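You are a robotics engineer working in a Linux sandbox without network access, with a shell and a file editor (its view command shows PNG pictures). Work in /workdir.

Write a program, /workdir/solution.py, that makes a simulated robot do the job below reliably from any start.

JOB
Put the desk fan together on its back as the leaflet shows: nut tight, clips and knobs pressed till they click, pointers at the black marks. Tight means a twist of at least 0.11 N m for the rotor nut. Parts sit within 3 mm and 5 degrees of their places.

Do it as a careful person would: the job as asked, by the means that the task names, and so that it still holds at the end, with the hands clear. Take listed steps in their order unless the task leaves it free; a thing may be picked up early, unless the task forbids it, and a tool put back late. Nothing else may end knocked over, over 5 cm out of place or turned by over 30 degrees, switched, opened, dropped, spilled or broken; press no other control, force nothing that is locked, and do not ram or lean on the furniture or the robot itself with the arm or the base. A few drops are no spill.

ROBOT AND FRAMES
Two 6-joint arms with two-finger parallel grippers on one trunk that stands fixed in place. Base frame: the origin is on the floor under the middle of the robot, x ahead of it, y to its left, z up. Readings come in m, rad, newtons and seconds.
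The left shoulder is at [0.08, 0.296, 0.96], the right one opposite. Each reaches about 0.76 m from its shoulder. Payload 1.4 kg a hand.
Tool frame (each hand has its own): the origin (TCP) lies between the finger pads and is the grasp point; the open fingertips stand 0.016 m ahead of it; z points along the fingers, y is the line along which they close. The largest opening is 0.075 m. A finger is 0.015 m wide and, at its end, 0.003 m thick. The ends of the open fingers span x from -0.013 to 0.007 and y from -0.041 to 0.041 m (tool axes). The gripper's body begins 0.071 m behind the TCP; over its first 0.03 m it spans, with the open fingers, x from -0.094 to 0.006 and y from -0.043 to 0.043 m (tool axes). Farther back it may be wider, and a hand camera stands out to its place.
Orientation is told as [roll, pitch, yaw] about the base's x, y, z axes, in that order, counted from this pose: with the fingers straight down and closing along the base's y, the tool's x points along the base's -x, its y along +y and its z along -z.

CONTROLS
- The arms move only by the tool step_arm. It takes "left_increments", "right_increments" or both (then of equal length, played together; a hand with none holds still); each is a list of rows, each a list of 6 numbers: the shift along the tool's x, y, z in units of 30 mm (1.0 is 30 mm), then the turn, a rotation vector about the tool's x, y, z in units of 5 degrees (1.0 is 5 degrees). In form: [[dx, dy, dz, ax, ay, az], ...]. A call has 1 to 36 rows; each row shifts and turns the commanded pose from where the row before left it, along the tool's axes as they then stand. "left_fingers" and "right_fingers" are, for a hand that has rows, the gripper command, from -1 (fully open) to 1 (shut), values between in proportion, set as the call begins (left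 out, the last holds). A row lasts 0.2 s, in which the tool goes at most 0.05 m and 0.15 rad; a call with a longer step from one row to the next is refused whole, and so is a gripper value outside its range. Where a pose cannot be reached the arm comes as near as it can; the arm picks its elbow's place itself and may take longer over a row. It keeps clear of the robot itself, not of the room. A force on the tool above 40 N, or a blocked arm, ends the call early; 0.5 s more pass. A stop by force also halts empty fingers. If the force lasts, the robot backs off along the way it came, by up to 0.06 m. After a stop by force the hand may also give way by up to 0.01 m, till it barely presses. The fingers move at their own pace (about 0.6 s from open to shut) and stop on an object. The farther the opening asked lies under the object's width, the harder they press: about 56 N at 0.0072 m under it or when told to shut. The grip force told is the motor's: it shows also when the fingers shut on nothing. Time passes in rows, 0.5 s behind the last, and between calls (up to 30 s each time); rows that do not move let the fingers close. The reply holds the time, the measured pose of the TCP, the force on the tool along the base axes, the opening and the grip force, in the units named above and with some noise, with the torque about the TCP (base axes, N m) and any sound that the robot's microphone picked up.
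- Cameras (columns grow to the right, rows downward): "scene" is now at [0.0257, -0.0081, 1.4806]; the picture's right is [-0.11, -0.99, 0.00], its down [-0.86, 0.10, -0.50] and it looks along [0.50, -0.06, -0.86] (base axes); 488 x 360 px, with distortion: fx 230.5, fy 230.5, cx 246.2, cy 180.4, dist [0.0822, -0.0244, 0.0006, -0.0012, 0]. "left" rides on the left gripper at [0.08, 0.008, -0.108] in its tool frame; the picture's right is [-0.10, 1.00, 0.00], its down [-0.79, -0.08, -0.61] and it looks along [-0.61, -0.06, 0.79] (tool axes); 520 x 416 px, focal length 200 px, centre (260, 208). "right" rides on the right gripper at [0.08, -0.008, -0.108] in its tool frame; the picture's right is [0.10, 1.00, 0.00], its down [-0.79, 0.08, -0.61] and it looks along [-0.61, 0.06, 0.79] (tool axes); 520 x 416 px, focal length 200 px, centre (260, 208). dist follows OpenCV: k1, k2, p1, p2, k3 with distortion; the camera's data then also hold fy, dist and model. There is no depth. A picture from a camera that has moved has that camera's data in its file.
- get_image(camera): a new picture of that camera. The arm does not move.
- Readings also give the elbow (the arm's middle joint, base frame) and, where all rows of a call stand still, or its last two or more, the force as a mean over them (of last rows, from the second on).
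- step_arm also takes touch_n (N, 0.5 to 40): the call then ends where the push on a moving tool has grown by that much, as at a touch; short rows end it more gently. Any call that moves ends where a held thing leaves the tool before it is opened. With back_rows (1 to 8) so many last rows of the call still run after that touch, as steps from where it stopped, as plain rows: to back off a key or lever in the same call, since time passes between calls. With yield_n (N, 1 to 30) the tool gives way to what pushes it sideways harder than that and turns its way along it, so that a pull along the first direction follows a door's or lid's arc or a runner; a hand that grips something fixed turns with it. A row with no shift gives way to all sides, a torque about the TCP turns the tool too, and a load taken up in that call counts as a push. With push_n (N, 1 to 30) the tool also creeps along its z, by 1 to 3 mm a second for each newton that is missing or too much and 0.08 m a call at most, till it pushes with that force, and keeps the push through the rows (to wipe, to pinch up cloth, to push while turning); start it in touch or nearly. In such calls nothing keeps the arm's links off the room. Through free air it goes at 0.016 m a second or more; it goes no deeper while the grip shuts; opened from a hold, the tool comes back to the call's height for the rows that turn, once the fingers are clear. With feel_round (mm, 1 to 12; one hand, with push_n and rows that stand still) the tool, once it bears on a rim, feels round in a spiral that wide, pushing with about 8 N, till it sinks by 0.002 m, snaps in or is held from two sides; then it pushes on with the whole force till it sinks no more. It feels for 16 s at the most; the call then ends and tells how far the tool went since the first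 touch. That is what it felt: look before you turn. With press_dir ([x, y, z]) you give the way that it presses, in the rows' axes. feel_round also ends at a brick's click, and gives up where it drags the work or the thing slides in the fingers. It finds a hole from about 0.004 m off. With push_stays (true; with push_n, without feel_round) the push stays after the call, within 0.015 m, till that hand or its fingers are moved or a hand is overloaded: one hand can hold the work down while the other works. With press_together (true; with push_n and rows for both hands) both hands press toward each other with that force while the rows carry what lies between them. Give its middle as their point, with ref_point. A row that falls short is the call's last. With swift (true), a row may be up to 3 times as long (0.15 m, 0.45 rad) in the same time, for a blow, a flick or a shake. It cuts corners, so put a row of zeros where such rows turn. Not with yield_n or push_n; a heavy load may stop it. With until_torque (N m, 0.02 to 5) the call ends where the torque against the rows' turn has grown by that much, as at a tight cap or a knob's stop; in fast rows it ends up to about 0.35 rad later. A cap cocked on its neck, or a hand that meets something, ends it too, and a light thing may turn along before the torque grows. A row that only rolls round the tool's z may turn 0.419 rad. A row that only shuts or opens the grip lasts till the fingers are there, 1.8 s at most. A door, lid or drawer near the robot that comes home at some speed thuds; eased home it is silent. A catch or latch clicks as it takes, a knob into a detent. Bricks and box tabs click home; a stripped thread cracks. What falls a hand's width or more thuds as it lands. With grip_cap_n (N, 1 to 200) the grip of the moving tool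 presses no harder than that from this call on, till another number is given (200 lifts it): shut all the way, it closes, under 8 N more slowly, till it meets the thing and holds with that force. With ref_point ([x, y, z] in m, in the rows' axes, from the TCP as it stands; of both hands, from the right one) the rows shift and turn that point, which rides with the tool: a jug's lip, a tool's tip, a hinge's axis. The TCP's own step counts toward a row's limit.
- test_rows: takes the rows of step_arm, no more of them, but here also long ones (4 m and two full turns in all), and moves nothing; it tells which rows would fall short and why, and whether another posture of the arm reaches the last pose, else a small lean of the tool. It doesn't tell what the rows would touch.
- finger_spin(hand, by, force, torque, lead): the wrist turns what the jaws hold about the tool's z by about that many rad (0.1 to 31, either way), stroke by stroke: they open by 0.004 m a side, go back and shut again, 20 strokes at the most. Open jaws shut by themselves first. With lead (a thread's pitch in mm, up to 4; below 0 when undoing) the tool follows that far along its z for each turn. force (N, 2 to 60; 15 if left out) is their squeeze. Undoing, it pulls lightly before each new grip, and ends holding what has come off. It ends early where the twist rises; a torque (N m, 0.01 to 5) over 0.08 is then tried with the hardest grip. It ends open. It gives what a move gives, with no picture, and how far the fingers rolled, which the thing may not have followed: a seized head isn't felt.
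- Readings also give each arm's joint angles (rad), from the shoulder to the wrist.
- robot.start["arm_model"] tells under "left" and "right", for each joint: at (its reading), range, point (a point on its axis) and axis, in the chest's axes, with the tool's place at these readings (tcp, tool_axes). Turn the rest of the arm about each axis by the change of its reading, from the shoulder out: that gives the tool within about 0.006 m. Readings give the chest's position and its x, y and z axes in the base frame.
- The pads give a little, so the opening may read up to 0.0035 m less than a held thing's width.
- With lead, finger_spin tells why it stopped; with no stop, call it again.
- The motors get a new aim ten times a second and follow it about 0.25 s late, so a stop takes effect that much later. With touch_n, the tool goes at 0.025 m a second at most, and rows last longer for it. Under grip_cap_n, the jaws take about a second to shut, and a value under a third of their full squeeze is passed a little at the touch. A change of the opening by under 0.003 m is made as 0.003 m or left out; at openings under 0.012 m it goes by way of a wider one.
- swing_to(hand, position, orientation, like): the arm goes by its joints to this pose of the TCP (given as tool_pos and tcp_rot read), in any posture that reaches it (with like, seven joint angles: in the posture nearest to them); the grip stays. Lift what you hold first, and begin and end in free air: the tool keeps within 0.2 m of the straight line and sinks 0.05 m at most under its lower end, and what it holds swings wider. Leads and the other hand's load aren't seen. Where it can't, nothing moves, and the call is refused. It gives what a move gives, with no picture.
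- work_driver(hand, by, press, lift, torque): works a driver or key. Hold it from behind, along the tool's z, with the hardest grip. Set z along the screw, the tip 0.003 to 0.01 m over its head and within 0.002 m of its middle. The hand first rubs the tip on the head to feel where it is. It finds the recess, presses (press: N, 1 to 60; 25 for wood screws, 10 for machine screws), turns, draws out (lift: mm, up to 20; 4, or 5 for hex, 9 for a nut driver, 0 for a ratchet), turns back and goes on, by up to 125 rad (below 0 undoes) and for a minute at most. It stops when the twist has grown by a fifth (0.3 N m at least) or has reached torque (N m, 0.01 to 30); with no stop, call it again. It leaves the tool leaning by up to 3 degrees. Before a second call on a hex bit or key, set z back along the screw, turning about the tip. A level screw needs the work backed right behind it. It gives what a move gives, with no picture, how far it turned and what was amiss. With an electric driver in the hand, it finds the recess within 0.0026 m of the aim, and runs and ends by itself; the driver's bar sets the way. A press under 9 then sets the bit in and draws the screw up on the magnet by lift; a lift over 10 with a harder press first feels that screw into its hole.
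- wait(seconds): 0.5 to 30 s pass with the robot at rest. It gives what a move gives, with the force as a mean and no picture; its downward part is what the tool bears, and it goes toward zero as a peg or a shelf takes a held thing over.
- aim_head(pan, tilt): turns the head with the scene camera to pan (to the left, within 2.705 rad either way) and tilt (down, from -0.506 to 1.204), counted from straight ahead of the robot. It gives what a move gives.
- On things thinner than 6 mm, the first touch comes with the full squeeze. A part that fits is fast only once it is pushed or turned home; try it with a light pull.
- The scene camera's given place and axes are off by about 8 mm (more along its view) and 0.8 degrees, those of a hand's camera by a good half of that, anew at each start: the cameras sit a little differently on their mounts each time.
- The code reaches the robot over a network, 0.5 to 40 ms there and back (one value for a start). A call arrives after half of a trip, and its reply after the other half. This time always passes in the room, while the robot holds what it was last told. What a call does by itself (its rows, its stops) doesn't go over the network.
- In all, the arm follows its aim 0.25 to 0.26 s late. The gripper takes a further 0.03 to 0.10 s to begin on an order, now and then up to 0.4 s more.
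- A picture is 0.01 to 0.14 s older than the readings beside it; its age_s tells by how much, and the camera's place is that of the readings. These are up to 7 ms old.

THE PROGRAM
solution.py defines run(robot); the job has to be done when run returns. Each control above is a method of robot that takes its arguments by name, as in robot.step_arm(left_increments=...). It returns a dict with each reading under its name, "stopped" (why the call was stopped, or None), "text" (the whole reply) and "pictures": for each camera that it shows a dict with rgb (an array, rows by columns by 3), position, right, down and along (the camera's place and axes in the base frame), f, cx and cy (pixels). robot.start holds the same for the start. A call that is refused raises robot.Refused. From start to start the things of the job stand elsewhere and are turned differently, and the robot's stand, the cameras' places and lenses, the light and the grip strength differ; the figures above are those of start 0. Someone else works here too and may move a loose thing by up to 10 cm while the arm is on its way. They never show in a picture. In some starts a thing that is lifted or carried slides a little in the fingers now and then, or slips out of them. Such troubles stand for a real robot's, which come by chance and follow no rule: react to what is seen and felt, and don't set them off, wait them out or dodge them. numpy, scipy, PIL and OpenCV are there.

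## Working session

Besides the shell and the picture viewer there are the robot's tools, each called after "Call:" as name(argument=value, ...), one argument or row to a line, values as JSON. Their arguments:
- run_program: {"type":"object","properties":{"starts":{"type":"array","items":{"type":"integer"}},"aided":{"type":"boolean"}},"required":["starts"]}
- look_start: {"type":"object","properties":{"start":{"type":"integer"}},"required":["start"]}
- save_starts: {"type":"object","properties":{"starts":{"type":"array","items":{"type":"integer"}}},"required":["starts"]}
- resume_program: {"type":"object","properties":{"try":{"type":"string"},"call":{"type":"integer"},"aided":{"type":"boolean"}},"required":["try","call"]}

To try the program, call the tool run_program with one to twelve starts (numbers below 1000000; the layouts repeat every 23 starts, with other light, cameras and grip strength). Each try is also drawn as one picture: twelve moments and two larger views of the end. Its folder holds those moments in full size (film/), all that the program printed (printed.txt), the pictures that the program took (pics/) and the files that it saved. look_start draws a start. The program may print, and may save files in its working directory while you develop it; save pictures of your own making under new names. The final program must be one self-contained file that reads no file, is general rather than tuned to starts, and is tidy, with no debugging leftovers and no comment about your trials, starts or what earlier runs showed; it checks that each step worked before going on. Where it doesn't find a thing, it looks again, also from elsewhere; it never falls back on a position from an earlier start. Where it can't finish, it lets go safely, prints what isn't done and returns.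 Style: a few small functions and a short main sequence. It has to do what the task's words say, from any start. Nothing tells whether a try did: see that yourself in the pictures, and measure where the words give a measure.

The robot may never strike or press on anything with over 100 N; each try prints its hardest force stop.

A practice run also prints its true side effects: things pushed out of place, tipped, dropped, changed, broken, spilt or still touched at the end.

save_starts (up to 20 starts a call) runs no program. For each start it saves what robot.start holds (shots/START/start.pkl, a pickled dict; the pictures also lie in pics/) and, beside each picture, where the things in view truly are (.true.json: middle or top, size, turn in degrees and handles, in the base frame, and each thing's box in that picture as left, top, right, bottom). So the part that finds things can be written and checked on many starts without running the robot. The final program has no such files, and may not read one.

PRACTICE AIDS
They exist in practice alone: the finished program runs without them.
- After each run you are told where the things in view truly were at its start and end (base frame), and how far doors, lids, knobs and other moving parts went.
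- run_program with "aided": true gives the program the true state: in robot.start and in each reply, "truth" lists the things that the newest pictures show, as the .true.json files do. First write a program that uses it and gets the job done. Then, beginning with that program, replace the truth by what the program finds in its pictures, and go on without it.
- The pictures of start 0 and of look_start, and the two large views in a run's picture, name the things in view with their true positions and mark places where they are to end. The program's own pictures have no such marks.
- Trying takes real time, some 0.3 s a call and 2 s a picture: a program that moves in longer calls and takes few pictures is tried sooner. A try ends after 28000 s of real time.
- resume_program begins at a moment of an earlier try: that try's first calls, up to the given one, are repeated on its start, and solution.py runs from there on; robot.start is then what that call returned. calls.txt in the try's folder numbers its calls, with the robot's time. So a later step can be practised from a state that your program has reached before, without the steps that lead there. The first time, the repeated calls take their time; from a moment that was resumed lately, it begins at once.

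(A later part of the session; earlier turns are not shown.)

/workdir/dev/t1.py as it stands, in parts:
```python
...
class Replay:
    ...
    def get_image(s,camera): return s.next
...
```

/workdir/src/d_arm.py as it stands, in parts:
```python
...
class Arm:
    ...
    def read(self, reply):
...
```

Call:
run_program(
  starts=[2300,2301,2302,2303,2304,2305,2306,2307,2308,2309,2313,2317],
)

```text
start 2300: the program ran to its end; ended at 792 s after 503 calls; force stops 0; side effects: none; picture: runs/051_start2300/film.png
truly, at the start (base frame, m): fan rotor middle [0.649, 0.261, 0.76], turned -90.0 degrees; front grille middle [0.645, -0.17, 0.758], turned -90.0 degrees; rotor nut middle [0.535, 0.2, 0.755], turned 180.0 degrees; grille clip middle [0.51, -0.1, 0.754], turned 180.0 degrees; grille clip middle [0.495, -0.165, 0.754], turned 180.0 degrees; grille clip middle [0.515, -0.271, 0.752], turned 2.0 degrees; grille clip middle [0.49, 0.26, 0.754], turned 180.0 degrees; speed knob middle [0.535, 0.325, 0.756], turned -55.0 degrees; timer knob middle [0.475, 0.325, 0.756], turned -55.0 degrees; room door lever middle [0.338, -0.634, 1.021], turned to -0.0 degrees (shut 0.0, open 40.0); desk fan case middle [0.595, 0.05, 0.786], turned -90.0 degrees; drying board middle [0.595, 0.05, 0.744], turned -90.0 degrees; yellow t-shirt middle [0.593, 0.51, 0.792], its own corners (two of the hem, then the upper outer ends) [[0.704, 0.535, 0.795], [0.701, 0.46, 0.789], [0.621, 0.443, 0.791], [0.624, 0.573, 0.792]], the middle of its top edge [0.705, 0.512, 0.791], 27% lying open
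truly, at the end (base frame, m): fan rotor middle [0.527, 0.052, 0.782], turned -3.0 degrees; front grille middle [0.523, 0.053, 0.82], turned -62.0 degrees; rotor nut middle [0.523, 0.052, 0.802], turned -107.0 degrees; grille clip middle [0.456, 0.125, 0.822], turned -165.0 degrees; grille clip middle [0.451, -0.015, 0.822], turned -168.0 degrees; grille clip middle [0.59, -0.02, 0.822], turned 30.0 degrees; grille clip middle [0.596, 0.119, 0.822], turned 160.0 degrees; speed knob middle [0.484, 0.176, 0.824], turned -3.0 degrees; timer knob middle [0.574, 0.172, 0.824], turned -4.0 degrees; room door lever middle [0.338, -0.634, 1.021], turned to -0.0 degrees (shut 0.0, open 40.0); yellow t-shirt middle [0.593, 0.51, 0.792], its own corners (two of the hem, then the upper outer ends) [[0.704, 0.535, 0.795], [0.701, 0.46, 0.789], [0.621, 0.443, 0.791], [0.624, 0.573, 0.792]], the middle of its top edge [0.705, 0.512, 0.791], 27% lying open; folded t-shirt middle [0.613, 0.502, 0.771], turned -89.0 degrees; desk fan case middle [0.525, 0.077, 0.786], turned -2.0 degrees; folded t-shirt middle [0.611, 0.505, 0.75], turned -91.0 degrees
truly, parts that move: room door lever turns from 0 (shut) to 40 (open) degrees: -0 at the start, -0 to -0 on the way, -0 at the end
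The fan is put together.

start 2301: the program ran to its end; ended at 864 s after 541 calls; force stops 0; side effects: none; picture: runs/051_start2301/film.png
truly, at the start (base frame, m): fan rotor middle [0.649, 0.161, 0.76], turned -90.0 degrees; front grille middle [0.645, -0.27, 0.758], turned -90.0 degrees; rotor nut middle [0.535, 0.1, 0.755], turned -180.0 degrees; grille clip middle [0.51, -0.2, 0.754], turned -180.0 degrees; grille clip middle [0.495, -0.265, 0.754], turned -180.0 degrees; grille clip middle [0.51, -0.33, 0.754], turned -180.0 degrees; grille clip middle [0.49, 0.16, 0.754], turned -180.0 degrees; speed knob middle [0.535, 0.225, 0.756], turned -55.0 degrees; timer knob middle [0.483, 0.241, 0.756], turned -122.0 degrees; desk fan case middle [0.595, -0.05, 0.786], turned -90.0 degrees; drying board middle [0.595, -0.05, 0.744], turned -90.0 degrees; yellow t-shirt middle [0.593, 0.41, 0.792], its own corners (two of the hem, then the upper outer ends) [[0.703, 0.436, 0.795], [0.7, 0.36, 0.789], [0.621, 0.343, 0.791], [0.624, 0.473, 0.792]], the middle of its top edge [0.705, 0.412, 0.791], 27% lying open
truly, at the end (base frame, m): fan rotor middle [0.523, -0.034, 0.782], turned 3.0 degrees; front grille middle [0.519, -0.034, 0.82], turned -59.0 degrees; rotor nut middle [0.519, -0.034, 0.802], turned -59.0 degrees; grille clip middle [0.591, -0.102, 0.822], turned -177.0 degrees; grille clip middle [0.451, -0.106, 0.822], turned -163.0 degrees; grille clip middle [0.447, 0.034, 0.822], turned -137.0 degrees; grille clip middle [0.587, 0.038, 0.822], turned -163.0 degrees; speed knob middle [0.471, 0.087, 0.824], turned 2.0 degrees; timer knob middle [0.561, 0.089, 0.824], turned 1.0 degrees; yellow t-shirt middle [0.593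, 0.41, 0.792], its own corners (two of the hem, then the upper outer ends) [[0.703, 0.436, 0.795], [0.7, 0.36, 0.789], [0.621, 0.343, 0.791], [0.624, 0.473, 0.792]], the middle of its top edge [0.705, 0.412, 0.791], 27% lying open; folded t-shirt middle [0.613, 0.402, 0.771], turned -89.0 degrees; folded t-shirt middle [0.611, 0.405, 0.75], turned -91.0 degrees; desk fan case middle [0.519, -0.009, 0.786], turned 2.0 degrees
truly, parts that move: room door lever turns from 0 (shut) to 40 (open) degrees: -0 at the start, -0 to -0 on the way, -0 at the end
The fan is put together.

start 2302: the program ran to its end; ended at 890 s after 521 calls; force stops 0; side effects: none; picture: runs/051_start2302/film.png
truly, at the start (base frame, m): fan rotor middle [0.649, 0.211, 0.76], turned -90.0 degrees; front grille middle [0.645, -0.22, 0.758], turned -90.0 degrees; rotor nut middle [0.535, 0.15, 0.755], turned 180.0 degrees; grille clip middle [0.51, -0.15, 0.754], turned 180.0 degrees; grille clip middle [0.495, -0.215, 0.754], turned 180.0 degrees; grille clip middle [0.604, -0.409, 0.746], turned -69.0 degrees; grille clip middle [0.49, 0.21, 0.754], turned 180.0 degrees; timer knob middle [0.475, 0.275, 0.756], turned -55.0 degrees; room door lever middle [0.338, -0.684, 1.021], turned to -0.0 degrees (shut 0.0, open 40.0); desk fan case middle [0.595, 0.0, 0.786], turned -90.0 degrees; drying board middle [0.595, 0.0, 0.744], turned -90.0 degrees
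truly, at the end (base frame, m): fan rotor middle [0.528, 0.01, 0.782], turned -1.0 degrees; front grille middle [0.525, 0.011, 0.82], turned -60.0 degrees; rotor nut middle [0.525, 0.01, 0.802], turned -119.0 degrees; grille clip middle [0.594, -0.06, 0.822], turned -179.0 degrees; grille clip middle [0.454, -0.06, 0.822], turned -164.0 degrees; grille clip middle [0.455, 0.08, 0.822], turned -10.0 degrees; grille clip middle [0.595, 0.08, 0.822], turned 161.0 degrees; speed knob middle [0.48, 0.132, 0.824], turned 2.0 degrees; timer knob middle [0.57, 0.132, 0.824], turned -2.0 degrees; yellow t-shirt middle [0.593, 0.46, 0.792], its own corners (two of the hem, then the upper outer ends) [[0.704, 0.485, 0.795], [0.701, 0.41, 0.789], [0.621, 0.393, 0.791], [0.624, 0.523, 0.792]], the middle of its top edge [0.705, 0.462, 0.791], 27% lying open; folded t-shirt middle [0.613, 0.452, 0.771], turned -89.0 degrees; folded t-shirt middle [0.611, 0.455, 0.75], turned -91.0 degrees; desk fan case middle [0.525, 0.035, 0.786], turned 0.0 degrees
truly, parts that move: room door lever turns from 0 (shut) to 40 (open) degrees: -0 at the start, -0 to -0 on the way, -0 at the end
The fan is put together.

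start 2303: the program ran to its end; ended at 824 s after 493 calls; force stops 0; side effects: none; picture: runs/051_start2303/film.png
truly, at the start (base frame, m): fan rotor middle [0.649, 0.261, 0.76], turned -90.0 degrees; front grille middle [0.645, -0.17, 0.758], turned -90.0 degrees; rotor nut middle [0.535, 0.2, 0.755], turned 180.0 degrees; grille clip middle [0.51, -0.1, 0.754], turned 180.0 degrees; grille clip middle [0.504, -0.254, 0.754], turned 11.0 degrees; grille clip middle [0.52, -0.34, 0.746], turned 44.0 degrees; grille clip middle [0.49, 0.26, 0.754], turned 180.0 degrees; speed knob middle [0.543, 0.357, 0.756], turned -3.0 degrees; timer knob middle [0.438, 0.345, 0.753], turned -91.0 degrees; room door lever middle [0.338, -0.634, 1.021], turned to -0.0 degrees (shut 0.0, open 40.0); desk fan case middle [0.595, 0.05, 0.786], turned -90.0 degrees; drying board middle [0.595, 0.05, 0.744], turned -90.0 degrees; yellow t-shirt middle [0.593, 0.51, 0.792], its own corners (two of the hem, then the upper outer ends) [[0.704, 0.535, 0.795], [0.701, 0.46, 0.789], [0.621, 0.443, 0.791], [0.624, 0.573, 0.792]], the middle of its top edge [0.705, 0.512, 0.791], 27% lying open; folded t-shirt middle [0.613, 0.502, 0.771], turned -89.0 degrees; folded t-shirt middle [0.611, 0.505, 0.75], turned -91.0 degrees
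truly, at the end (base frame, m): fan rotor middle [0.528, 0.055, 0.782], turned -3.0 degrees; front grille middle [0.525, 0.056, 0.82], turned -62.0 degrees; rotor nut middle [0.525, 0.056, 0.802], turned -107.0 degrees; grille clip middle [0.457, 0.128, 0.822], turned -159.0 degrees; grille clip middle [0.453, -0.012, 0.822], turned 39.0 degrees; grille clip middle [0.593, -0.017, 0.822], turned 73.0 degrees; grille clip middle [0.597, 0.123, 0.822], turned 162.0 degrees; speed knob middle [0.484, 0.179, 0.824], turned -1.0 degrees; timer knob middle [0.574, 0.176, 0.824], turned -3.0 degrees; room door lever middle [0.338, -0.634, 1.021], turned to -0.0 degrees (shut 0.0, open 40.0); yellow t-shirt middle [0.593, 0.51, 0.792], its own corners (two of the hem, then the upper outer ends) [[0.704, 0.535, 0.795], [0.701, 0.46, 0.789], [0.621, 0.443, 0.791], [0.624, 0.573, 0.792]], the middle of its top edge [0.705, 0.512, 0.791], 27% lying open; desk fan case middle [0.526, 0.081, 0.786], turned -2.0 degrees; folded t-shirt middle [0.613, 0.502, 0.771], turned -89.0 degrees; folded t-shirt middle [0.611, 0.505, 0.75], turned -91.0 degrees
truly, parts that move: room door lever turns from 0 (shut) to 40 (open) degrees: -0 at the start, -0 to -0 on the way, -0 at the end
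Trying again: the clip isn't where it was.
The fan is put together.

start 2304: the program ran to its end; ended at 797 s after 501 calls; force stops 0; side effects: none; picture: runs/051_start2304/film.png
truly, at the start (base frame, m): fan rotor middle [0.649, 0.161, 0.76], turned -90.0 degrees; front grille middle [0.645, -0.27, 0.758], turned -90.0 degrees; rotor nut middle [0.535, 0.1, 0.755], turned -180.0 degrees; grille clip middle [0.51, -0.2, 0.754], turned -180.0 degrees; grille clip middle [0.495, -0.265, 0.754], turned -180.0 degrees; grille clip middle [0.634, -0.427, 0.746], turned 140.0 degrees; grille clip middle [0.49, 0.16, 0.754], turned -180.0 degrees; speed knob middle [0.535, 0.225, 0.756], turned -55.0 degrees; timer knob middle [0.475, 0.225, 0.756], turned -55.0 degrees; yellow t-shirt middle [0.593, 0.41, 0.792], its own corners (two of the hem, then the upper outer ends) [[0.703, 0.436, 0.795], [0.7, 0.36, 0.789], [0.621, 0.343, 0.791], [0.624, 0.473, 0.792]], the middle of its top edge [0.705, 0.412, 0.791], 27% lying open; desk fan case middle [0.595, -0.05, 0.786], turned -90.0 degrees; drying board middle [0.595, -0.05, 0.744], turned -90.0 degrees
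truly, at the end (base frame, m): fan rotor middle [0.528, -0.039, 0.782], turned 1.0 degrees; front grille middle [0.524, -0.037, 0.82], turned -58.0 degrees; rotor nut middle [0.524, -0.038, 0.802], turned -104.0 degrees; grille clip middle [0.596, -0.106, 0.822], turned -178.0 degrees; grille clip middle [0.456, -0.109, 0.822], turned -163.0 degrees; grille clip middle [0.453, 0.031, 0.822], turned -175.0 degrees; grille clip middle [0.593, 0.034, 0.822], turned 166.0 degrees; speed knob middle [0.476, 0.083, 0.824], turned 2.0 degrees; timer knob middle [0.566, 0.085, 0.824], turned 1.0 degrees; yellow t-shirt middle [0.593, 0.41, 0.792], its own corners (two of the hem, then the upper outer ends) [[0.703, 0.436, 0.795], [0.7, 0.36, 0.789], [0.621, 0.343, 0.791], [0.624, 0.473, 0.792]], the middle of its top edge [0.705, 0.412, 0.791], 27% lying open; folded t-shirt middle [0.613, 0.402, 0.771], turned -89.0 degrees; folded t-shirt middle [0.611, 0.405, 0.75], turned -91.0 degrees
truly, parts that move: room door lever turns from 0 (shut) to 40 (open) degrees: -0 at the start, -0 to -0 on the way, -0 at the end
The fan is put together.

start 2305: the program ran to its end; ended at 883 s after 537 calls; force stops 0; side effects: none; picture: runs/051_start2305/film.png
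truly, at the start (base frame, m): fan rotor middle [0.649, 0.211, 0.76], turned -90.0 degrees; front grille middle [0.645, -0.22, 0.758], turned -90.0 degrees; rotor nut middle [0.535, 0.15, 0.755], turned -180.0 degrees; grille clip middle [0.51, -0.15, 0.754], turned -180.0 degrees; grille clip middle [0.495, -0.215, 0.754], turned -180.0 degrees; grille clip middle [0.488, -0.294, 0.754], turned 37.0 degrees; grille clip middle [0.49, 0.21, 0.754], turned -180.0 degrees; speed knob middle [0.535, 0.275, 0.756], turned -55.0 degrees; timer knob middle [0.474, 0.311, 0.756], turned -73.0 degrees; desk fan case middle [0.595, 0.0, 0.786], turned -90.0 degrees; drying board middle [0.595, 0.0, 0.744], turned -90.0 degrees
truly, at the end (base frame, m): fan rotor middle [0.524, 0.013, 0.782], turned 88.0 degrees; front grille middle [0.522, 0.009, 0.82], turned -59.0 degrees; rotor nut middle [0.522, 0.009, 0.802], turned -104.0 degrees; grille clip middle [0.452, 0.078, 0.822], turned -168.0 degrees; grille clip middle [0.593, -0.06, 0.822], turned -163.0 degrees; grille clip middle [0.453, -0.062, 0.822], turned 68.0 degrees; grille clip middle [0.592, 0.08, 0.822], turned 165.0 degrees; speed knob middle [0.535, 0.276, 0.756], turned -55.0 degrees; timer knob middle [0.474, 0.312, 0.756], turned -73.0 degrees; yellow t-shirt middle [0.593, 0.46, 0.792], its own corners (two of the hem, then the upper outer ends) [[0.703, 0.486, 0.795], [0.7, 0.41, 0.789], [0.621, 0.393, 0.791], [0.624, 0.523, 0.792]], the middle of its top edge [0.705, 0.462, 0.791], 27% lying open; folded t-shirt middle [0.613, 0.452, 0.771], turned -89.0 degrees; folded t-shirt middle [0.611, 0.455, 0.75], turned -91.0 degrees; desk fan case middle [0.522, 0.034, 0.786], turned 1.0 degrees
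Trying again: the clip doesn't click.
Trying again: the clip doesn't click.
Trying again: the clip doesn't click.
Trying again: the clip doesn't click.
Trying again: the clip doesn't click.
Trying again: the clip doesn't click.
Trying again: the clip doesn't click.
Stopped at the clip 4: it failed too often. Not done: clip 4, blue knob, blue pointer, orange knob, orange pointer.

start 2306: the program ran to its end; ended at 818 s after 507 calls; force stops 0; side effects: none; picture: runs/051_start2306/film.png
truly, at the start (base frame, m): fan rotor middle [0.649, 0.161, 0.76], turned -90.0 degrees; front grille middle [0.645, -0.27, 0.758], turned -90.0 degrees; rotor nut middle [0.535, 0.1, 0.755], turned 180.0 degrees; grille clip middle [0.51, -0.2, 0.754], turned 180.0 degrees; grille clip middle [0.495, -0.265, 0.754], turned 180.0 degrees; grille clip middle [0.687, -0.433, 0.746], turned 72.0 degrees; grille clip middle [0.49, 0.16, 0.754], turned 180.0 degrees; speed knob middle [0.536, 0.24, 0.756], turned -36.0 degrees; timer knob middle [0.475, 0.225, 0.756], turned -55.0 degrees; desk fan case middle [0.595, -0.05, 0.786], turned -90.0 degrees; drying board middle [0.595, -0.05, 0.744], turned -90.0 degrees; yellow t-shirt middle [0.593, 0.41, 0.792], its own corners (two of the hem, then the upper outer ends) [[0.704, 0.435, 0.795], [0.701, 0.36, 0.789], [0.621, 0.343, 0.791], [0.624, 0.473, 0.792]], the middle of its top edge [0.705, 0.412, 0.791], 27% lying open
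truly, at the end (base frame, m): fan rotor middle [0.523, -0.04, 0.782], turned 1.0 degrees; front grille middle [0.518, -0.039, 0.82], turned -57.0 degrees; rotor nut middle [0.519, -0.039, 0.802], turned -104.0 degrees; grille clip middle [0.593, -0.105, 0.822], turned -177.0 degrees; grille clip middle [0.453, -0.113, 0.822], turned -162.0 degrees; grille clip middle [0.445, 0.027, 0.822], turned 117.0 degrees; grille clip middle [0.585, 0.035, 0.822], turned 166.0 degrees; speed knob middle [0.467, 0.08, 0.824], turned 2.0 degrees; timer knob middle [0.557, 0.085, 0.824], turned 3.0 degrees; yellow t-shirt middle [0.593, 0.41, 0.792], its own corners (two of the hem, then the upper outer ends) [[0.704, 0.435, 0.795], [0.701, 0.36, 0.789], [0.621, 0.343, 0.791], [0.624, 0.473, 0.792]], the middle of its top edge [0.705, 0.412, 0.791], 27% lying open; folded t-shirt middle [0.613, 0.402, 0.771], turned -89.0 degrees; folded t-shirt middle [0.611, 0.405, 0.75], turned -91.0 degrees
truly, parts that move: room door lever turns from 0 (shut) to 40 (open) degrees: -0 at the start, -0 to -0 on the way, -0 at the end
Trying again: the nut isn't where it was.
The fan is put together.

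start 2307: the program ran to its end; ended at 811 s after 520 calls; force stops 0; side effects: none; picture: runs/051_start2307/film.png
truly, at the start (base frame, m): fan rotor middle [0.649, 0.161, 0.76], turned -90.0 degrees; front grille middle [0.645, -0.27, 0.758], turned -90.0 degrees; rotor nut middle [0.535, 0.1, 0.755], turned 180.0 degrees; grille clip middle [0.51, -0.2, 0.754], turned 180.0 degrees; grille clip middle [0.495, -0.265, 0.754], turned 180.0 degrees; grille clip middle [0.615, -0.436, 0.746], turned -77.0 degrees; grille clip middle [0.49, 0.16, 0.754], turned 180.0 degrees; speed knob middle [0.535, 0.225, 0.756], turned -55.0 degrees; timer knob middle [0.475, 0.225, 0.756], turned -55.0 degrees; desk fan case middle [0.595, -0.05, 0.786], turned -90.0 degrees; drying board middle [0.595, -0.05, 0.744], turned -90.0 degrees; yellow t-shirt middle [0.593, 0.41, 0.792], its own corners (two of the hem, then the upper outer ends) [[0.704, 0.435, 0.795], [0.701, 0.36, 0.789], [0.621, 0.343, 0.791], [0.624, 0.473, 0.792]], the middle of its top edge [0.705, 0.412, 0.791], 27% lying open
truly, at the end (base frame, m): fan rotor middle [0.526, -0.044, 0.782], turned 1.0 degrees; front grille middle [0.522, -0.044, 0.82], turned -60.0 degrees; rotor nut middle [0.522, -0.044, 0.802], turned -97.0 degrees; grille clip middle [0.592, -0.113, 0.822], turned -176.0 degrees; grille clip middle [0.452, -0.114, 0.822], turned -161.0 degrees; grille clip middle [0.452, 0.026, 0.822], turned -30.0 degrees; grille clip middle [0.592, 0.027, 0.822], turned 166.0 degrees; speed knob middle [0.476, 0.078, 0.824], turned 2.0 degrees; timer knob middle [0.566, 0.079, 0.824], turned -1.0 degrees; yellow t-shirt middle [0.593, 0.41, 0.792], its own corners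 (two of the hem, then the upper outer ends) [[0.704, 0.435, 0.795], [0.701, 0.36, 0.789], [0.621, 0.343, 0.791], [0.624, 0.473, 0.792]], the middle of its top edge [0.705, 0.412, 0.791], 27% lying open; folded t-shirt middle [0.613, 0.402, 0.771], turned -89.0 degrees; folded t-shirt middle [0.611, 0.405, 0.75], turned -91.0 degrees; desk fan case middle [0.522, -0.019, 0.786], turned 0.0 degrees
truly, parts that move: room door lever turns from 0 (shut) to 40 (open) degrees: -0 at the start, -0 to -0 on the way, -0 at the end
Trying again: the nut isn't where it was.
The fan is put together.

start 2308: the program ran to its end; ended at 834 s after 507 calls; force stops 0; side effects: none; picture: runs/051_start2308/film.png
truly, at the start (base frame, m): fan rotor middle [0.649, 0.161, 0.76], turned -90.0 degrees; front grille middle [0.645, -0.27, 0.758], turned -90.0 degrees; rotor nut middle [0.535, 0.1, 0.755], turned 180.0 degrees; grille clip middle [0.51, -0.2, 0.754], turned 180.0 degrees; grille clip middle [0.495, -0.265, 0.754], turned 180.0 degrees; grille clip middle [0.576, -0.44, 0.746], turned 76.0 degrees; grille clip middle [0.49, 0.16, 0.754], turned 180.0 degrees; speed knob middle [0.53, 0.234, 0.756], turned 91.0 degrees; timer knob middle [0.475, 0.225, 0.756], turned -55.0 degrees; desk fan case middle [0.595, -0.05, 0.786], turned -90.0 degrees; drying board middle [0.595, -0.05, 0.744], turned -90.0 degrees; yellow t-shirt middle [0.593, 0.41, 0.792], its own corners (two of the hem, then the upper outer ends) [[0.704, 0.435, 0.795], [0.701, 0.36, 0.789], [0.621, 0.343, 0.791], [0.624, 0.473, 0.792]], the middle of its top edge [0.705, 0.412, 0.791], 27% lying open
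truly, at the end (base frame, m): fan rotor middle [0.524, -0.038, 0.782], turned 2.0 degrees; front grille middle [0.519, -0.037, 0.82], turned -58.0 degrees; rotor nut middle [0.52, -0.037, 0.802], turned -116.0 degrees; grille clip middle [0.447, 0.03, 0.822], turned -148.0 degrees; grille clip middle [0.453, -0.11, 0.822], turned -163.0 degrees; grille clip middle [0.593, -0.104, 0.822], turned 109.0 degrees; grille clip middle [0.587, 0.036, 0.822], turned -163.0 degrees; speed knob middle [0.47, 0.083, 0.824], turned 2.0 degrees; timer knob middle [0.56, 0.086, 0.824], turned 3.0 degrees; yellow t-shirt middle [0.593, 0.41, 0.792], its own corners (two of the hem, then the upper outer ends) [[0.704, 0.435, 0.795], [0.701, 0.36, 0.789], [0.621, 0.343, 0.791], [0.624, 0.473, 0.792]], the middle of its top edge [0.705, 0.412, 0.791], 27% lying open; folded t-shirt middle [0.613, 0.402, 0.771], turned -89.0 degrees; folded t-shirt middle [0.611, 0.405, 0.75], turned -91.0 degrees; desk fan case middle [0.519, -0.012, 0.786], turned 2.0 degrees
truly, parts that move: room door lever turns from 0 (shut) to 40 (open) degrees: -0 at the start, -0 to -0 on the way, -0 at the end
Trying again: the case isn't where it was.
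The fan is put together.

start 2309: the program ran to its end; ended at 867 s after 531 calls; force stops 0; side effects: none; picture: runs/051_start2309/film.png
truly, at the start (base frame, m): fan rotor middle [0.649, 0.211, 0.76], turned -90.0 degrees; front grille middle [0.645, -0.22, 0.758], turned -90.0 degrees; rotor nut middle [0.535, 0.15, 0.755], turned 180.0 degrees; grille clip middle [0.51, -0.15, 0.754], turned 180.0 degrees; grille clip middle [0.472, -0.285, 0.754], turned 2.0 degrees; grille clip middle [0.601, -0.362, 0.746], turned 42.0 degrees; grille clip middle [0.49, 0.21, 0.754], turned 180.0 degrees; speed knob middle [0.535, 0.275, 0.756], turned -55.0 degrees; timer knob middle [0.475, 0.275, 0.756], turned -55.0 degrees; room door lever middle [0.338, -0.684, 1.021], turned to -0.0 degrees (shut 0.0, open 40.0); yellow t-shirt middle [0.593, 0.46, 0.792], its own corners (two of the hem, then the upper outer ends) [[0.704, 0.485, 0.795], [0.701, 0.41, 0.789], [0.621, 0.393, 0.791], [0.624, 0.523, 0.792]], the middle of its top edge [0.705, 0.462, 0.791], 27% lying open; folded t-shirt middle [0.613, 0.452, 0.771], turned -89.0 degrees; folded t-shirt middle [0.611, 0.455, 0.75], turned -91.0 degrees
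truly, at the end (base frame, m): fan rotor middle [0.521, 0.012, 0.782], turned -153.0 degrees; front grille middle [0.526, 0.013, 0.82], turned -62.0 degrees; rotor nut middle [0.525, 0.013, 0.802], turned -120.0 degrees; grille clip middle [0.457, 0.085, 0.822], turned -150.0 degrees; grille clip middle [0.453, -0.055, 0.822], turned 32.0 degrees; grille clip middle [0.593, -0.06, 0.822], turned 72.0 degrees; grille clip middle [0.597, 0.08, 0.822], turned -143.0 degrees; speed knob middle [0.484, 0.136, 0.824], turned -2.0 degrees; timer knob middle [0.574, 0.133, 0.824], turned -3.0 degrees; yellow t-shirt middle [0.593, 0.46, 0.792], its own corners (two of the hem, then the upper outer ends) [[0.704, 0.485, 0.795], [0.701, 0.41, 0.789], [0.621, 0.393, 0.791], [0.624, 0.523, 0.792]], the middle of its top edge [0.705, 0.462, 0.791], 27% lying open; folded t-shirt middle [0.613, 0.452, 0.771], turned -89.0 degrees; folded t-shirt middle [0.611, 0.455, 0.75], turned -91.0 degrees; desk fan case middle [0.526, 0.038, 0.786], turned -2.0 degrees
truly, parts that move: room door lever turns from 0 (shut) to 40 (open) degrees: -0 at the start, -0 to -0 on the way, -0 at the end
Trying again: the clip isn't where it was.
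The fan is put together.

start 2313: the program ran to its end; ended at 802 s after 504 calls; force stops 0; side effects: none; picture: runs/051_start2313/film.png
truly, at the start (base frame, m): fan rotor middle [0.649, 0.111, 0.76], turned -90.0 degrees; front grille middle [0.645, -0.32, 0.758], turned -90.0 degrees; rotor nut middle [0.535, 0.05, 0.755], turned 180.0 degrees; grille clip middle [0.51, -0.25, 0.754], turned 180.0 degrees; grille clip middle [0.495, -0.315, 0.754], turned 180.0 degrees; grille clip middle [0.505, -0.407, 0.754], turned 75.0 degrees; grille clip middle [0.49, 0.11, 0.754], turned 180.0 degrees; speed knob middle [0.535, 0.175, 0.756], turned -55.0 degrees; timer knob middle [0.457, 0.183, 0.756], turned -88.0 degrees; desk fan case middle [0.595, -0.1, 0.786], turned -90.0 degrees; drying board middle [0.595, -0.1, 0.744], turned -90.0 degrees; yellow t-shirt middle [0.593, 0.36, 0.792], its own corners (two of the hem, then the upper outer ends) [[0.704, 0.385, 0.795], [0.7, 0.31, 0.789], [0.621, 0.293, 0.791], [0.624, 0.423, 0.792]], the middle of its top edge [0.705, 0.362, 0.791], 27% lying open; folded t-shirt middle [0.613, 0.352, 0.771], turned -89.0 degrees; folded t-shirt middle [0.611, 0.355, 0.75], turned -91.0 degrees
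truly, at the end (base frame, m): fan rotor middle [0.525, -0.086, 0.782], turned 2.0 degrees; front grille middle [0.521, -0.086, 0.82], turned -58.0 degrees; rotor nut middle [0.522, -0.086, 0.802], turned -104.0 degrees; grille clip middle [0.453, -0.157, 0.822], turned -162.0 degrees; grille clip middle [0.59, -0.014, 0.822], turned -150.0 degrees; grille clip middle [0.593, -0.154, 0.822], turned 107.0 degrees; grille clip middle [0.45, -0.017, 0.822], turned -147.0 degrees; speed knob middle [0.474, 0.035, 0.824], turned 0.0 degrees; timer knob middle [0.564, 0.037, 0.824], turned 1.0 degrees; yellow t-shirt middle [0.593, 0.36, 0.792], its own corners (two of the hem, then the upper outer ends) [[0.704, 0.385, 0.795], [0.7, 0.31, 0.789], [0.621, 0.293, 0.791], [0.624, 0.423, 0.792]], the middle of its top edge [0.705, 0.362, 0.791], 27% lying open; folded t-shirt middle [0.613, 0.352, 0.771], turned -89.0 degrees; folded t-shirt middle [0.611, 0.355, 0.75], turned -91.0 degrees; desk fan case middle [0.521, -0.061, 0.786], turned 1.0 degrees; drying board middle [0.594, -0.1, 0.744], turned -90.0 degrees
truly, parts that move: room door lever turns from 0 (shut) to 40 (open) degrees: -0 at the start, -0 to -0 on the way, -0 at the end
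The fan is put together.

start 2317: the program ran to its end; ended at 845 s after 531 calls; force stops 0; side effects: none; picture: runs/051_start2317/film.png
truly, at the start (base frame, m): fan rotor middle [0.649, 0.161, 0.76], turned -90.0 degrees; front grille middle [0.645, -0.27, 0.758], turned -90.0 degrees; rotor nut middle [0.535, 0.1, 0.755], turned 180.0 degrees; grille clip middle [0.51, -0.2, 0.754], turned 180.0 degrees; grille clip middle [0.495, -0.265, 0.754], turned 180.0 degrees; grille clip middle [0.499, -0.418, 0.746], turned -93.0 degrees; grille clip middle [0.49, 0.16, 0.754], turned 180.0 degrees; speed knob middle [0.535, 0.225, 0.756], turned -55.0 degrees; timer knob middle [0.468, 0.264, 0.756], turned 10.0 degrees; room door lever middle [0.338, -0.734, 1.021], turned to -0.0 degrees (shut 0.0, open 40.0); yellow t-shirt middle [0.593, 0.41, 0.792], its own corners (two of the hem, then the upper outer ends) [[0.704, 0.435, 0.795], [0.701, 0.36, 0.789], [0.621, 0.343, 0.791], [0.624, 0.473, 0.792]], the middle of its top edge [0.705, 0.412, 0.791], 27% lying open; folded t-shirt middle [0.613, 0.402, 0.771], turned -89.0 degrees; folded t-shirt middle [0.611, 0.405, 0.75], turned -91.0 degrees; desk fan case middle [0.595, -0.05, 0.786], turned -90.0 degrees; drying board middle [0.595, -0.05, 0.744], turned -90.0 degrees
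truly, at the end (base frame, m): fan rotor middle [0.523, -0.041, 0.782], turned 1.0 degrees; front grille middle [0.52, -0.04, 0.82], turned -60.0 degrees; rotor nut middle [0.519, -0.039, 0.802], turned -118.0 degrees; grille clip middle [0.449, 0.03, 0.822], turned -148.0 degrees; grille clip middle [0.45, -0.11, 0.822], turned -162.0 degrees; grille clip middle [0.59, -0.109, 0.822], turned -60.0 degrees; grille clip middle [0.589, 0.031, 0.822], turned 167.0 degrees; speed knob middle [0.474, 0.082, 0.824], turned 1.0 degrees; timer knob middle [0.564, 0.083, 0.824], turned -1.0 degrees; yellow t-shirt middle [0.593, 0.41, 0.792], its own corners (two of the hem, then the upper outer ends) [[0.704, 0.435, 0.795], [0.701, 0.36, 0.789], [0.621, 0.343, 0.791], [0.624, 0.473, 0.792]], the middle of its top edge [0.705, 0.412, 0.791], 27% lying open; folded t-shirt middle [0.613, 0.402, 0.771], turned -89.0 degrees; folded t-shirt middle [0.611, 0.405, 0.75], turned -91.0 degrees; desk fan case middle [0.519, -0.014, 0.786], turned 0.0 degrees
truly, parts that move: room door lever turns from 0 (shut) to 40 (open) degrees: -0 at the start, -0 to -0 on the way, -0 at the end
The fan is put together.
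```

```bash
cd /workdir && cp solution.py solution_final_051.py; sed -n 405,537p runs/051_start2305/calls.txt | awk '{printf "%s:%.1f%s ", $1,$2-p,substr($4,1,2); p=$2} END{print ""}'; ls runs/051_start2305/pics | grep png | tail -32 | tr '\n' ' '
```

```text
405:741.2st 406:0.1ge 407:1.6st 408:2.5st 409:0.1ge 410:1.6st 411:0.8st 412:0.9st 413:1.5st 414:3.4st 415:0.0ge 416:1.2st 417:0.1ge 418:1.0st 419:0.0ge 420:1.6st 421:1.1st 422:0.0ge 423:1.2st 424:0.0ge 425:1.4st 426:1.1st 427:1.1st 428:1.1st 429:1.8st 430:1.0st 431:1.1st 432:1.1st 433:0.7st 434:0.9st 435:0.1ge 436:6.8st 437:0.8sw 438:3.5st 439:0.0ge 440:1.0st 441:0.0ge 442:1.6st 443:1.5st 444:1.1st 445:1.1st 446:1.1st 447:1.2st 448:1.1st 449:0.9st 450:1.2st 451:1.1st 452:0.7st 453:0.9st 454:0.0ge 455:2.7st 456:0.0ge 457:0.9st 458:0.1ge 459:1.6st 460:0.9st 461:1.1st 462:1.1st 463:1.1st 464:1.2st 465:1.1st 466:0.9st 467:1.1st 468:1.1st 469:0.7st 470:1.0st 471:0.0ge 472:2.7st 473:0.1ge 474:0.9st 475:0.1ge 476:1.6st 477:0.9st 478:1.1st 479:1.1st 480:1.1st 481:1.1st 482:1.2st 483:0.9st 484:1.1st 485:1.1st 486:0.7st 487:1.0st 488:0.0ge 489:2.8st 490:0.0ge 491:1.0st 492:0.0ge 493:1.6st 494:0.9st 495:1.3st 496:1.1st 497:1.1st 498:1.1st 499:1.1st 500:1.0st 501:1.1st 502:1.1st 503:0.7st 504:0.9st 505:0.1ge 506:3.1st 507:0.0ge 508:1.0st 509:0.0ge 510:1.7st 511:1.4st 512:1.1st 513:1.1st 514:1.1st 515:1.1st 516:1.2st 517:0.9st 518:1.1st 519:1.1st 520:0.7st 521:1.0st 522:0.0ge 523:2.6st 524:0.0ge 525:1.0st 526:0.0ge 527:1.6st 528:1.4st 529:1.1st 530:1.1st 531:1.2st 532:1.1st 533:1.1st 534:0.9st 535:1.1st 536:1.0st 537:3.5st 
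431_right.png 436_right.png 438_right.png 440_right.png 442_right.png 444_right.png 447_right.png 455_right.png 458_right.png 465_right.png 467_right.png 469_right.png 472_right.png 474_right.png 485_right.png 489_left.png 491_left.png 505_left.png 507_left.png 509_left.png 522_left.png 524_left.png 526_left.png 540_left.png 542_left.png 544_left.png 557_left.png 559_left.png 561_left.png 574_left.png 576_left.png 578_left.png 
```

```bash
cd /workdir && python - <<'EOF'
import cv2,numpy as np,glob
ims=[]
for n in (458,465,467,469,472,474,485,489,491,509,526,578):
    f=glob.glob('/workdir/runs/051_start2305/pics/%03d_*.png'%n)[0]
    im=cv2.imread(f)[::-1,::-1]
    im=np.ascontiguousarray(im[110:350,110:410]); cv2.putText(im,f.split('/')[-1][:-4],(3,14),0,0.5,(0,255,255),1); ims.append(im)
cv2.imwrite('/workdir/v/a.png',np.vstack([np.hstack(ims[i:i+4]) for i in range(0,12,4)]))
EOF
cat > solution.py <<'EOF'
def run(robot):
    s=robot.start
    print({k:s[k] for k in s if k.startswith('right_')}, s.get('stopped'), s.get('heard'))
EOF
```

```text
(no output)
```

View /workdir/v/a.png

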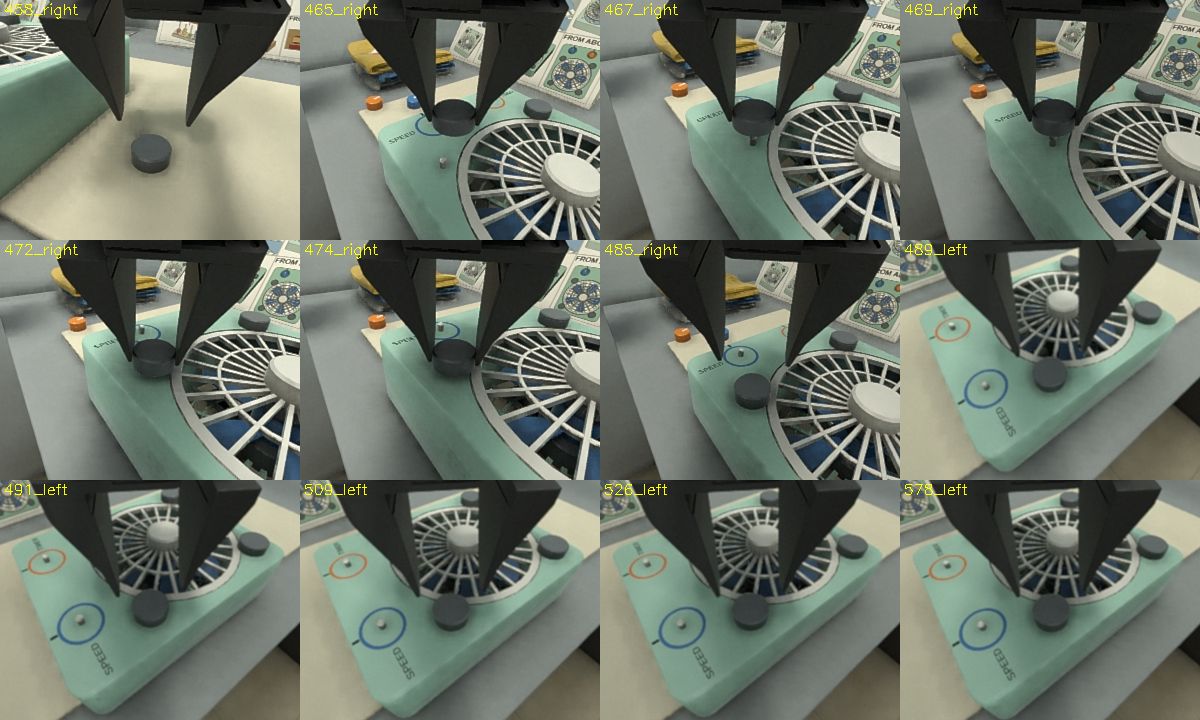

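```bash
cd /workdir && cat > solution.py <<'EOF'
def run(robot):
    s=robot.start
    print({k:s[k] for k in ('right_tool_pos','right_force','right_finger_gap')}, 'stopped',s.get('stopped'), 'heard',s.get('heard'))
    print([l for l in s['text'].split('\n') if not l.startswith(('left','right','chest','head '))])
    r=robot.get_image(camera='right')
    print('heard',r.get('heard'),[(x.get('centre'),x.get('tilt'),x.get('foot_top_z')) for x in r['truth'] if 'clip' in x['name']])
EOF
grep -h HEARD runs/0[34]*/dbg.txt | sed 's/^[0-9]* //' | sort | uniq -c
```

```text
      1 HEARD pop
    269 HEARD snap
     11 HEARD thud
```

Call:
resume_program(
  try="051_start2305",
  call=423,
  aided=true,
)

```text
start 2305: the program ran to its end; ended at 760 s after 1 calls; force stops 0; side effects: bf clip0 is still touched; picture: runs/052_start2305/film.png
truly, at the start (base frame, m): fan rotor middle [0.649, 0.211, 0.76], turned -90.0 degrees; front grille middle [0.645, -0.22, 0.758], turned -90.0 degrees; rotor nut middle [0.535, 0.15, 0.755], turned -180.0 degrees; grille clip middle [0.51, -0.15, 0.754], turned -180.0 degrees; grille clip middle [0.495, -0.215, 0.754], turned -180.0 degrees; grille clip middle [0.488, -0.294, 0.754], turned 37.0 degrees; grille clip middle [0.49, 0.21, 0.754], turned -180.0 degrees; speed knob middle [0.535, 0.275, 0.756], turned -55.0 degrees; timer knob middle [0.474, 0.311, 0.756], turned -73.0 degrees; desk fan case middle [0.595, 0.0, 0.786], turned -90.0 degrees; drying board middle [0.595, 0.0, 0.744], turned -90.0 degrees
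truly, at the end (base frame, m): fan rotor middle [0.524, 0.014, 0.782], turned 88.0 degrees; front grille middle [0.522, 0.009, 0.82], turned -59.0 degrees; rotor nut middle [0.523, 0.01, 0.802], turned -104.0 degrees; grille clip middle [0.452, 0.079, 0.822], turned -166.0 degrees; grille clip middle [0.593, -0.06, 0.822], turned -163.0 degrees; grille clip middle [0.453, -0.061, 0.822], turned 68.0 degrees; grille clip middle [0.592, 0.08, 0.822], turned 164.0 degrees; speed knob middle [0.535, 0.276, 0.756], turned -55.0 degrees; timer knob middle [0.474, 0.312, 0.756], turned -73.0 degrees; desk fan case middle [0.523, 0.035, 0.786], turned 0.0 degrees; drying board middle [0.595, 0.001, 0.744], turned -90.0 degrees; yellow t-shirt middle [0.593, 0.46, 0.792], its own corners (two of the hem, then the upper outer ends) [[0.703, 0.486, 0.795], [0.7, 0.41, 0.789], [0.621, 0.393, 0.791], [0.624, 0.523, 0.792]], the middle of its top edge [0.705, 0.462, 0.791], 27% lying open; folded t-shirt middle [0.613, 0.452, 0.771], turned -89.0 degrees; folded t-shirt middle [0.611, 0.455, 0.75], turned -91.0 degrees
{'right_tool_pos': [0.4404, 0.085, 0.8395], 'right_force': [0.6, 1.4, 12.6], 'right_finger_gap': 0.0294} stopped None heard None
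['t: 759.9']
heard None [([0.452, 0.079, 0.822], 1, [0.816, 0.829]), ([0.593, -0.06, 0.822], 0, [0.816, 0.828]), ([0.453, -0.061, 0.822], 0, [0.816, 0.828]), ([0.592, 0.08, 0.822], 0, [0.816, 0.828])]
```

```bash
cd /workdir && grep -B8 -A8 "HEARD pop" runs/0[34]*/dbg.txt | cut -c1-170
```

```text
runs/037_start14/dbg.txt-366   hold False True 25 26 0.89 [ 0.5 -0.  -0.8 -0.  -0.2  0. ]
runs/037_start14/dbg.txt-368 STOPPED stopped in row 24 (right hand): the force on the tool passed its limit at 42 N (the readings are from after the stop); the commanded 
runs/037_start14/dbg.txt-369 MISHAP the right hand met something on its way
runs/037_start14/dbg.txt-373   hold False True 26 26 0.87 [ 0.4 -0.1 -0.4  0.  -0.1 -0. ]
runs/037_start14/dbg.txt-375 STOPPED stopped in row 23 (right hand): the force on the tool passed its limit at 41 N (the readings are from after the stop); the commanded 
runs/037_start14/dbg.txt-376 MISHAP the right hand met something on its way
runs/037_start14/dbg.txt-380   hold False True 29 29 0.97 [-0.1 -0.   0.3 -0.   0.1  0. ]
runs/037_start14/dbg.txt-382 STOPPED stopped in row 22 (right hand): the force on the tool passed its limit at 40 N (the readings are from after the stop); the commanded 
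runs/037_start14/dbg.txt:382 HEARD pop
runs/037_start14/dbg.txt-383 MISHAP the right hand met something on its way
runs/037_start14/dbg.txt-386   hold False True 23 30 0.77 [-0.1  0.   0.8  0.   0.1  0. ]
runs/037_start14/dbg.txt-387 STOPPED stopped in row 6 (right hand): the force on the tool passed its limit at 40 N (the readings are from after the stop); the commanded p
runs/037_start14/dbg.txt-388 MISHAP the right hand met something on its way
runs/037_start14/dbg.txt-391   hold False False 10 13 0.33 [-0.2  0.  -0.3 -0.  -0.   0. ]
runs/037_start14/dbg.txt-411 GAVE UP the case isn't to be seen
runs/037_start14/dbg.txt-413 FINAL ro:[-1 -3  4] t8 y-1 nu:[ 0 -1  5] t8 y-104 gr:[-1 -4  5] t8 y-61 cl:[-20   3  15] t8 y-99 cl:[120   3  15] t8 y-99 cl:[120 143  15] t8
```

Call:
resume_program(
  try="051_start2305",
  call=425,
  aided=true,
)

```text
start 2305: the program ran to its end; ended at 761 s after 1 calls; force stops 0; side effects: bf clip0 is still touched; picture: runs/053_start2305/film.png
truly, at the start (base frame, m): fan rotor middle [0.649, 0.211, 0.76], turned -90.0 degrees; front grille middle [0.645, -0.22, 0.758], turned -90.0 degrees; rotor nut middle [0.535, 0.15, 0.755], turned -180.0 degrees; grille clip middle [0.51, -0.15, 0.754], turned -180.0 degrees; grille clip middle [0.495, -0.215, 0.754], turned -180.0 degrees; grille clip middle [0.488, -0.294, 0.754], turned 37.0 degrees; grille clip middle [0.49, 0.21, 0.754], turned -180.0 degrees; speed knob middle [0.535, 0.275, 0.756], turned -55.0 degrees; timer knob middle [0.474, 0.311, 0.756], turned -73.0 degrees; desk fan case middle [0.595, 0.0, 0.786], turned -90.0 degrees; drying board middle [0.595, 0.0, 0.744], turned -90.0 degrees
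truly, at the end (base frame, m): fan rotor middle [0.524, 0.013, 0.782], turned 88.0 degrees; front grille middle [0.522, 0.009, 0.82], turned -59.0 degrees; rotor nut middle [0.523, 0.01, 0.802], turned -104.0 degrees; grille clip middle [0.452, 0.079, 0.822], turned -166.0 degrees; grille clip middle [0.453, -0.061, 0.822], turned 68.0 degrees; grille clip middle [0.592, 0.08, 0.822], turned 164.0 degrees; speed knob middle [0.535, 0.276, 0.756], turned -55.0 degrees; timer knob middle [0.474, 0.312, 0.756], turned -73.0 degrees; desk fan case middle [0.523, 0.035, 0.786], turned 0.0 degrees; drying board middle [0.595, 0.001, 0.744], turned -90.0 degrees; yellow t-shirt middle [0.593, 0.46, 0.792], its own corners (two of the hem, then the upper outer ends) [[0.703, 0.486, 0.795], [0.7, 0.41, 0.789], [0.621, 0.393, 0.791], [0.624, 0.523, 0.792]], the middle of its top edge [0.705, 0.462, 0.791], 27% lying open; folded t-shirt middle [0.613, 0.452, 0.771], turned -89.0 degrees; folded t-shirt middle [0.611, 0.455, 0.75], turned -91.0 degrees
{'right_tool_pos': [0.4409, 0.0846, 0.8377], 'right_force': [4.1, 4.3, 14.9], 'right_finger_gap': 0.0294} stopped None heard None
['t: 761.3']
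heard None [([0.452, 0.079, 0.822], 1, [0.816, 0.828]), ([0.453, -0.061, 0.822], 0, [0.816, 0.828]), ([0.592, 0.08, 0.822], 0, [0.816, 0.828])]
```

```bash
cd /workdir && cat > solution.py <<'EOF'
import numpy as np
from scipy.spatial.transform import Rotation
def run(robot):
    s=robot.start
    R=Rotation.from_euler('xyz',s['right_tcp_rot']).as_matrix()@np.diag([-1.,1,-1])
    print(np.degrees(s['right_tcp_rot']).round())
    def go(v,**k):
        r=robot.step_arm(right_increments=[list(R.T@np.array(v)/0.03)+[0,0,0]]+[[0]*6]*2,**k)
        g=robot.get_image(camera='right')
        c=min([x for x in g['truth'] if 'clip' in x['name']],key=lambda x:np.hypot(x['centre'][0]-.452,x['centre'][1]-.079))
        print(r['right_tool_pos'],r['right_force'],r['right_finger_gap'],r.get('heard'),g.get('heard'),r['stopped'],c['centre'],c['yaw'],c['tilt'],c['foot_top_z'])
        return r
    for i in range(7):
        r=go([0,0,-0.004])
        if r['stopped'] or r.get('heard'): break
EOF
```

```text
(no output)
```

Call:
resume_program(
  try="051_start2305",
  call=425,
  aided=true,
)

```text
start 2305: the program ran to its end; ended at 769 s after 14 calls; force stops 0; side effects: bf clip0 is still touched; picture: runs/054_start2305/film.png
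truly, at the start (base frame, m): fan rotor middle [0.649, 0.211, 0.76], turned -90.0 degrees; front grille middle [0.645, -0.22, 0.758], turned -90.0 degrees; rotor nut middle [0.535, 0.15, 0.755], turned -180.0 degrees; grille clip middle [0.51, -0.15, 0.754], turned -180.0 degrees; grille clip middle [0.495, -0.215, 0.754], turned -180.0 degrees; grille clip middle [0.488, -0.294, 0.754], turned 37.0 degrees; grille clip middle [0.49, 0.21, 0.754], turned -180.0 degrees; speed knob middle [0.535, 0.275, 0.756], turned -55.0 degrees; timer knob middle [0.474, 0.311, 0.756], turned -73.0 degrees; desk fan case middle [0.595, 0.0, 0.786], turned -90.0 degrees; drying board middle [0.595, 0.0, 0.744], turned -90.0 degrees
truly, at the end (base frame, m): fan rotor middle [0.524, 0.013, 0.782], turned 88.0 degrees; front grille middle [0.522, 0.009, 0.82], turned -59.0 degrees; rotor nut middle [0.523, 0.01, 0.802], turned -104.0 degrees; grille clip middle [0.452, 0.079, 0.822], turned -165.0 degrees; grille clip middle [0.453, -0.061, 0.822], turned 68.0 degrees; grille clip middle [0.592, 0.08, 0.822], turned 164.0 degrees; speed knob middle [0.535, 0.276, 0.756], turned -55.0 degrees; timer knob middle [0.474, 0.312, 0.756], turned -73.0 degrees; desk fan case middle [0.523, 0.035, 0.786], turned 0.0 degrees; drying board middle [0.595, 0.001, 0.744], turned -90.0 degrees; yellow t-shirt middle [0.593, 0.46, 0.792], its own corners (two of the hem, then the upper outer ends) [[0.703, 0.486, 0.795], [0.7, 0.41, 0.789], [0.621, 0.393, 0.791], [0.624, 0.523, 0.792]], the middle of its top edge [0.705, 0.462, 0.791], 27% lying open; folded t-shirt middle [0.613, 0.452, 0.771], turned -89.0 degrees; folded t-shirt middle [0.611, 0.455, 0.75], turned -91.0 degrees
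[  2. -25.  43.]
[0.4407, 0.0849, 0.8372] [2.8, 2.0, 15.1] 0.0294 None None None [0.452, 0.079, 0.822] -166.0 1 [0.816, 0.828]
[0.441, 0.0847, 0.8367] [1.9, 2.0, 16.1] 0.0294 None None None [0.452, 0.079, 0.822] -165.0 0 [0.816, 0.828]
[0.4412, 0.0846, 0.8364] [2.0, 2.0, 17.5] 0.0294 None None None [0.452, 0.079, 0.822] -165.0 0 [0.816, 0.828]
[0.441, 0.0845, 0.8362] [-0.7, 0.6, 18.1] 0.0294 None None None [0.452, 0.079, 0.822] -165.0 0 [0.816, 0.828]
[0.4407, 0.0849, 0.836] [1.1, -0.3, 19.5] 0.0294 None None None [0.452, 0.079, 0.822] -165.0 0 [0.816, 0.828]
[0.4408, 0.0847, 0.8355] [0.1, 0.1, 20.1] 0.0294 None None None [0.452, 0.079, 0.822] -165.0 0 [0.816, 0.828]
[0.4407, 0.0845, 0.835] [0.6, -0.5, 20.5] 0.0294 None None None [0.452, 0.079, 0.822] -165.0 0 [0.816, 0.828]
```

```bash
cd /workdir && python - <<'EOF'
s=open('solution.py').read()
s=s.replace("range(7)","range(7)").replace("go([0,0,-0.004])","go([0,0,0.015])")
open('solution.py','w').write(s)
EOF
```

```text
(no output)
```

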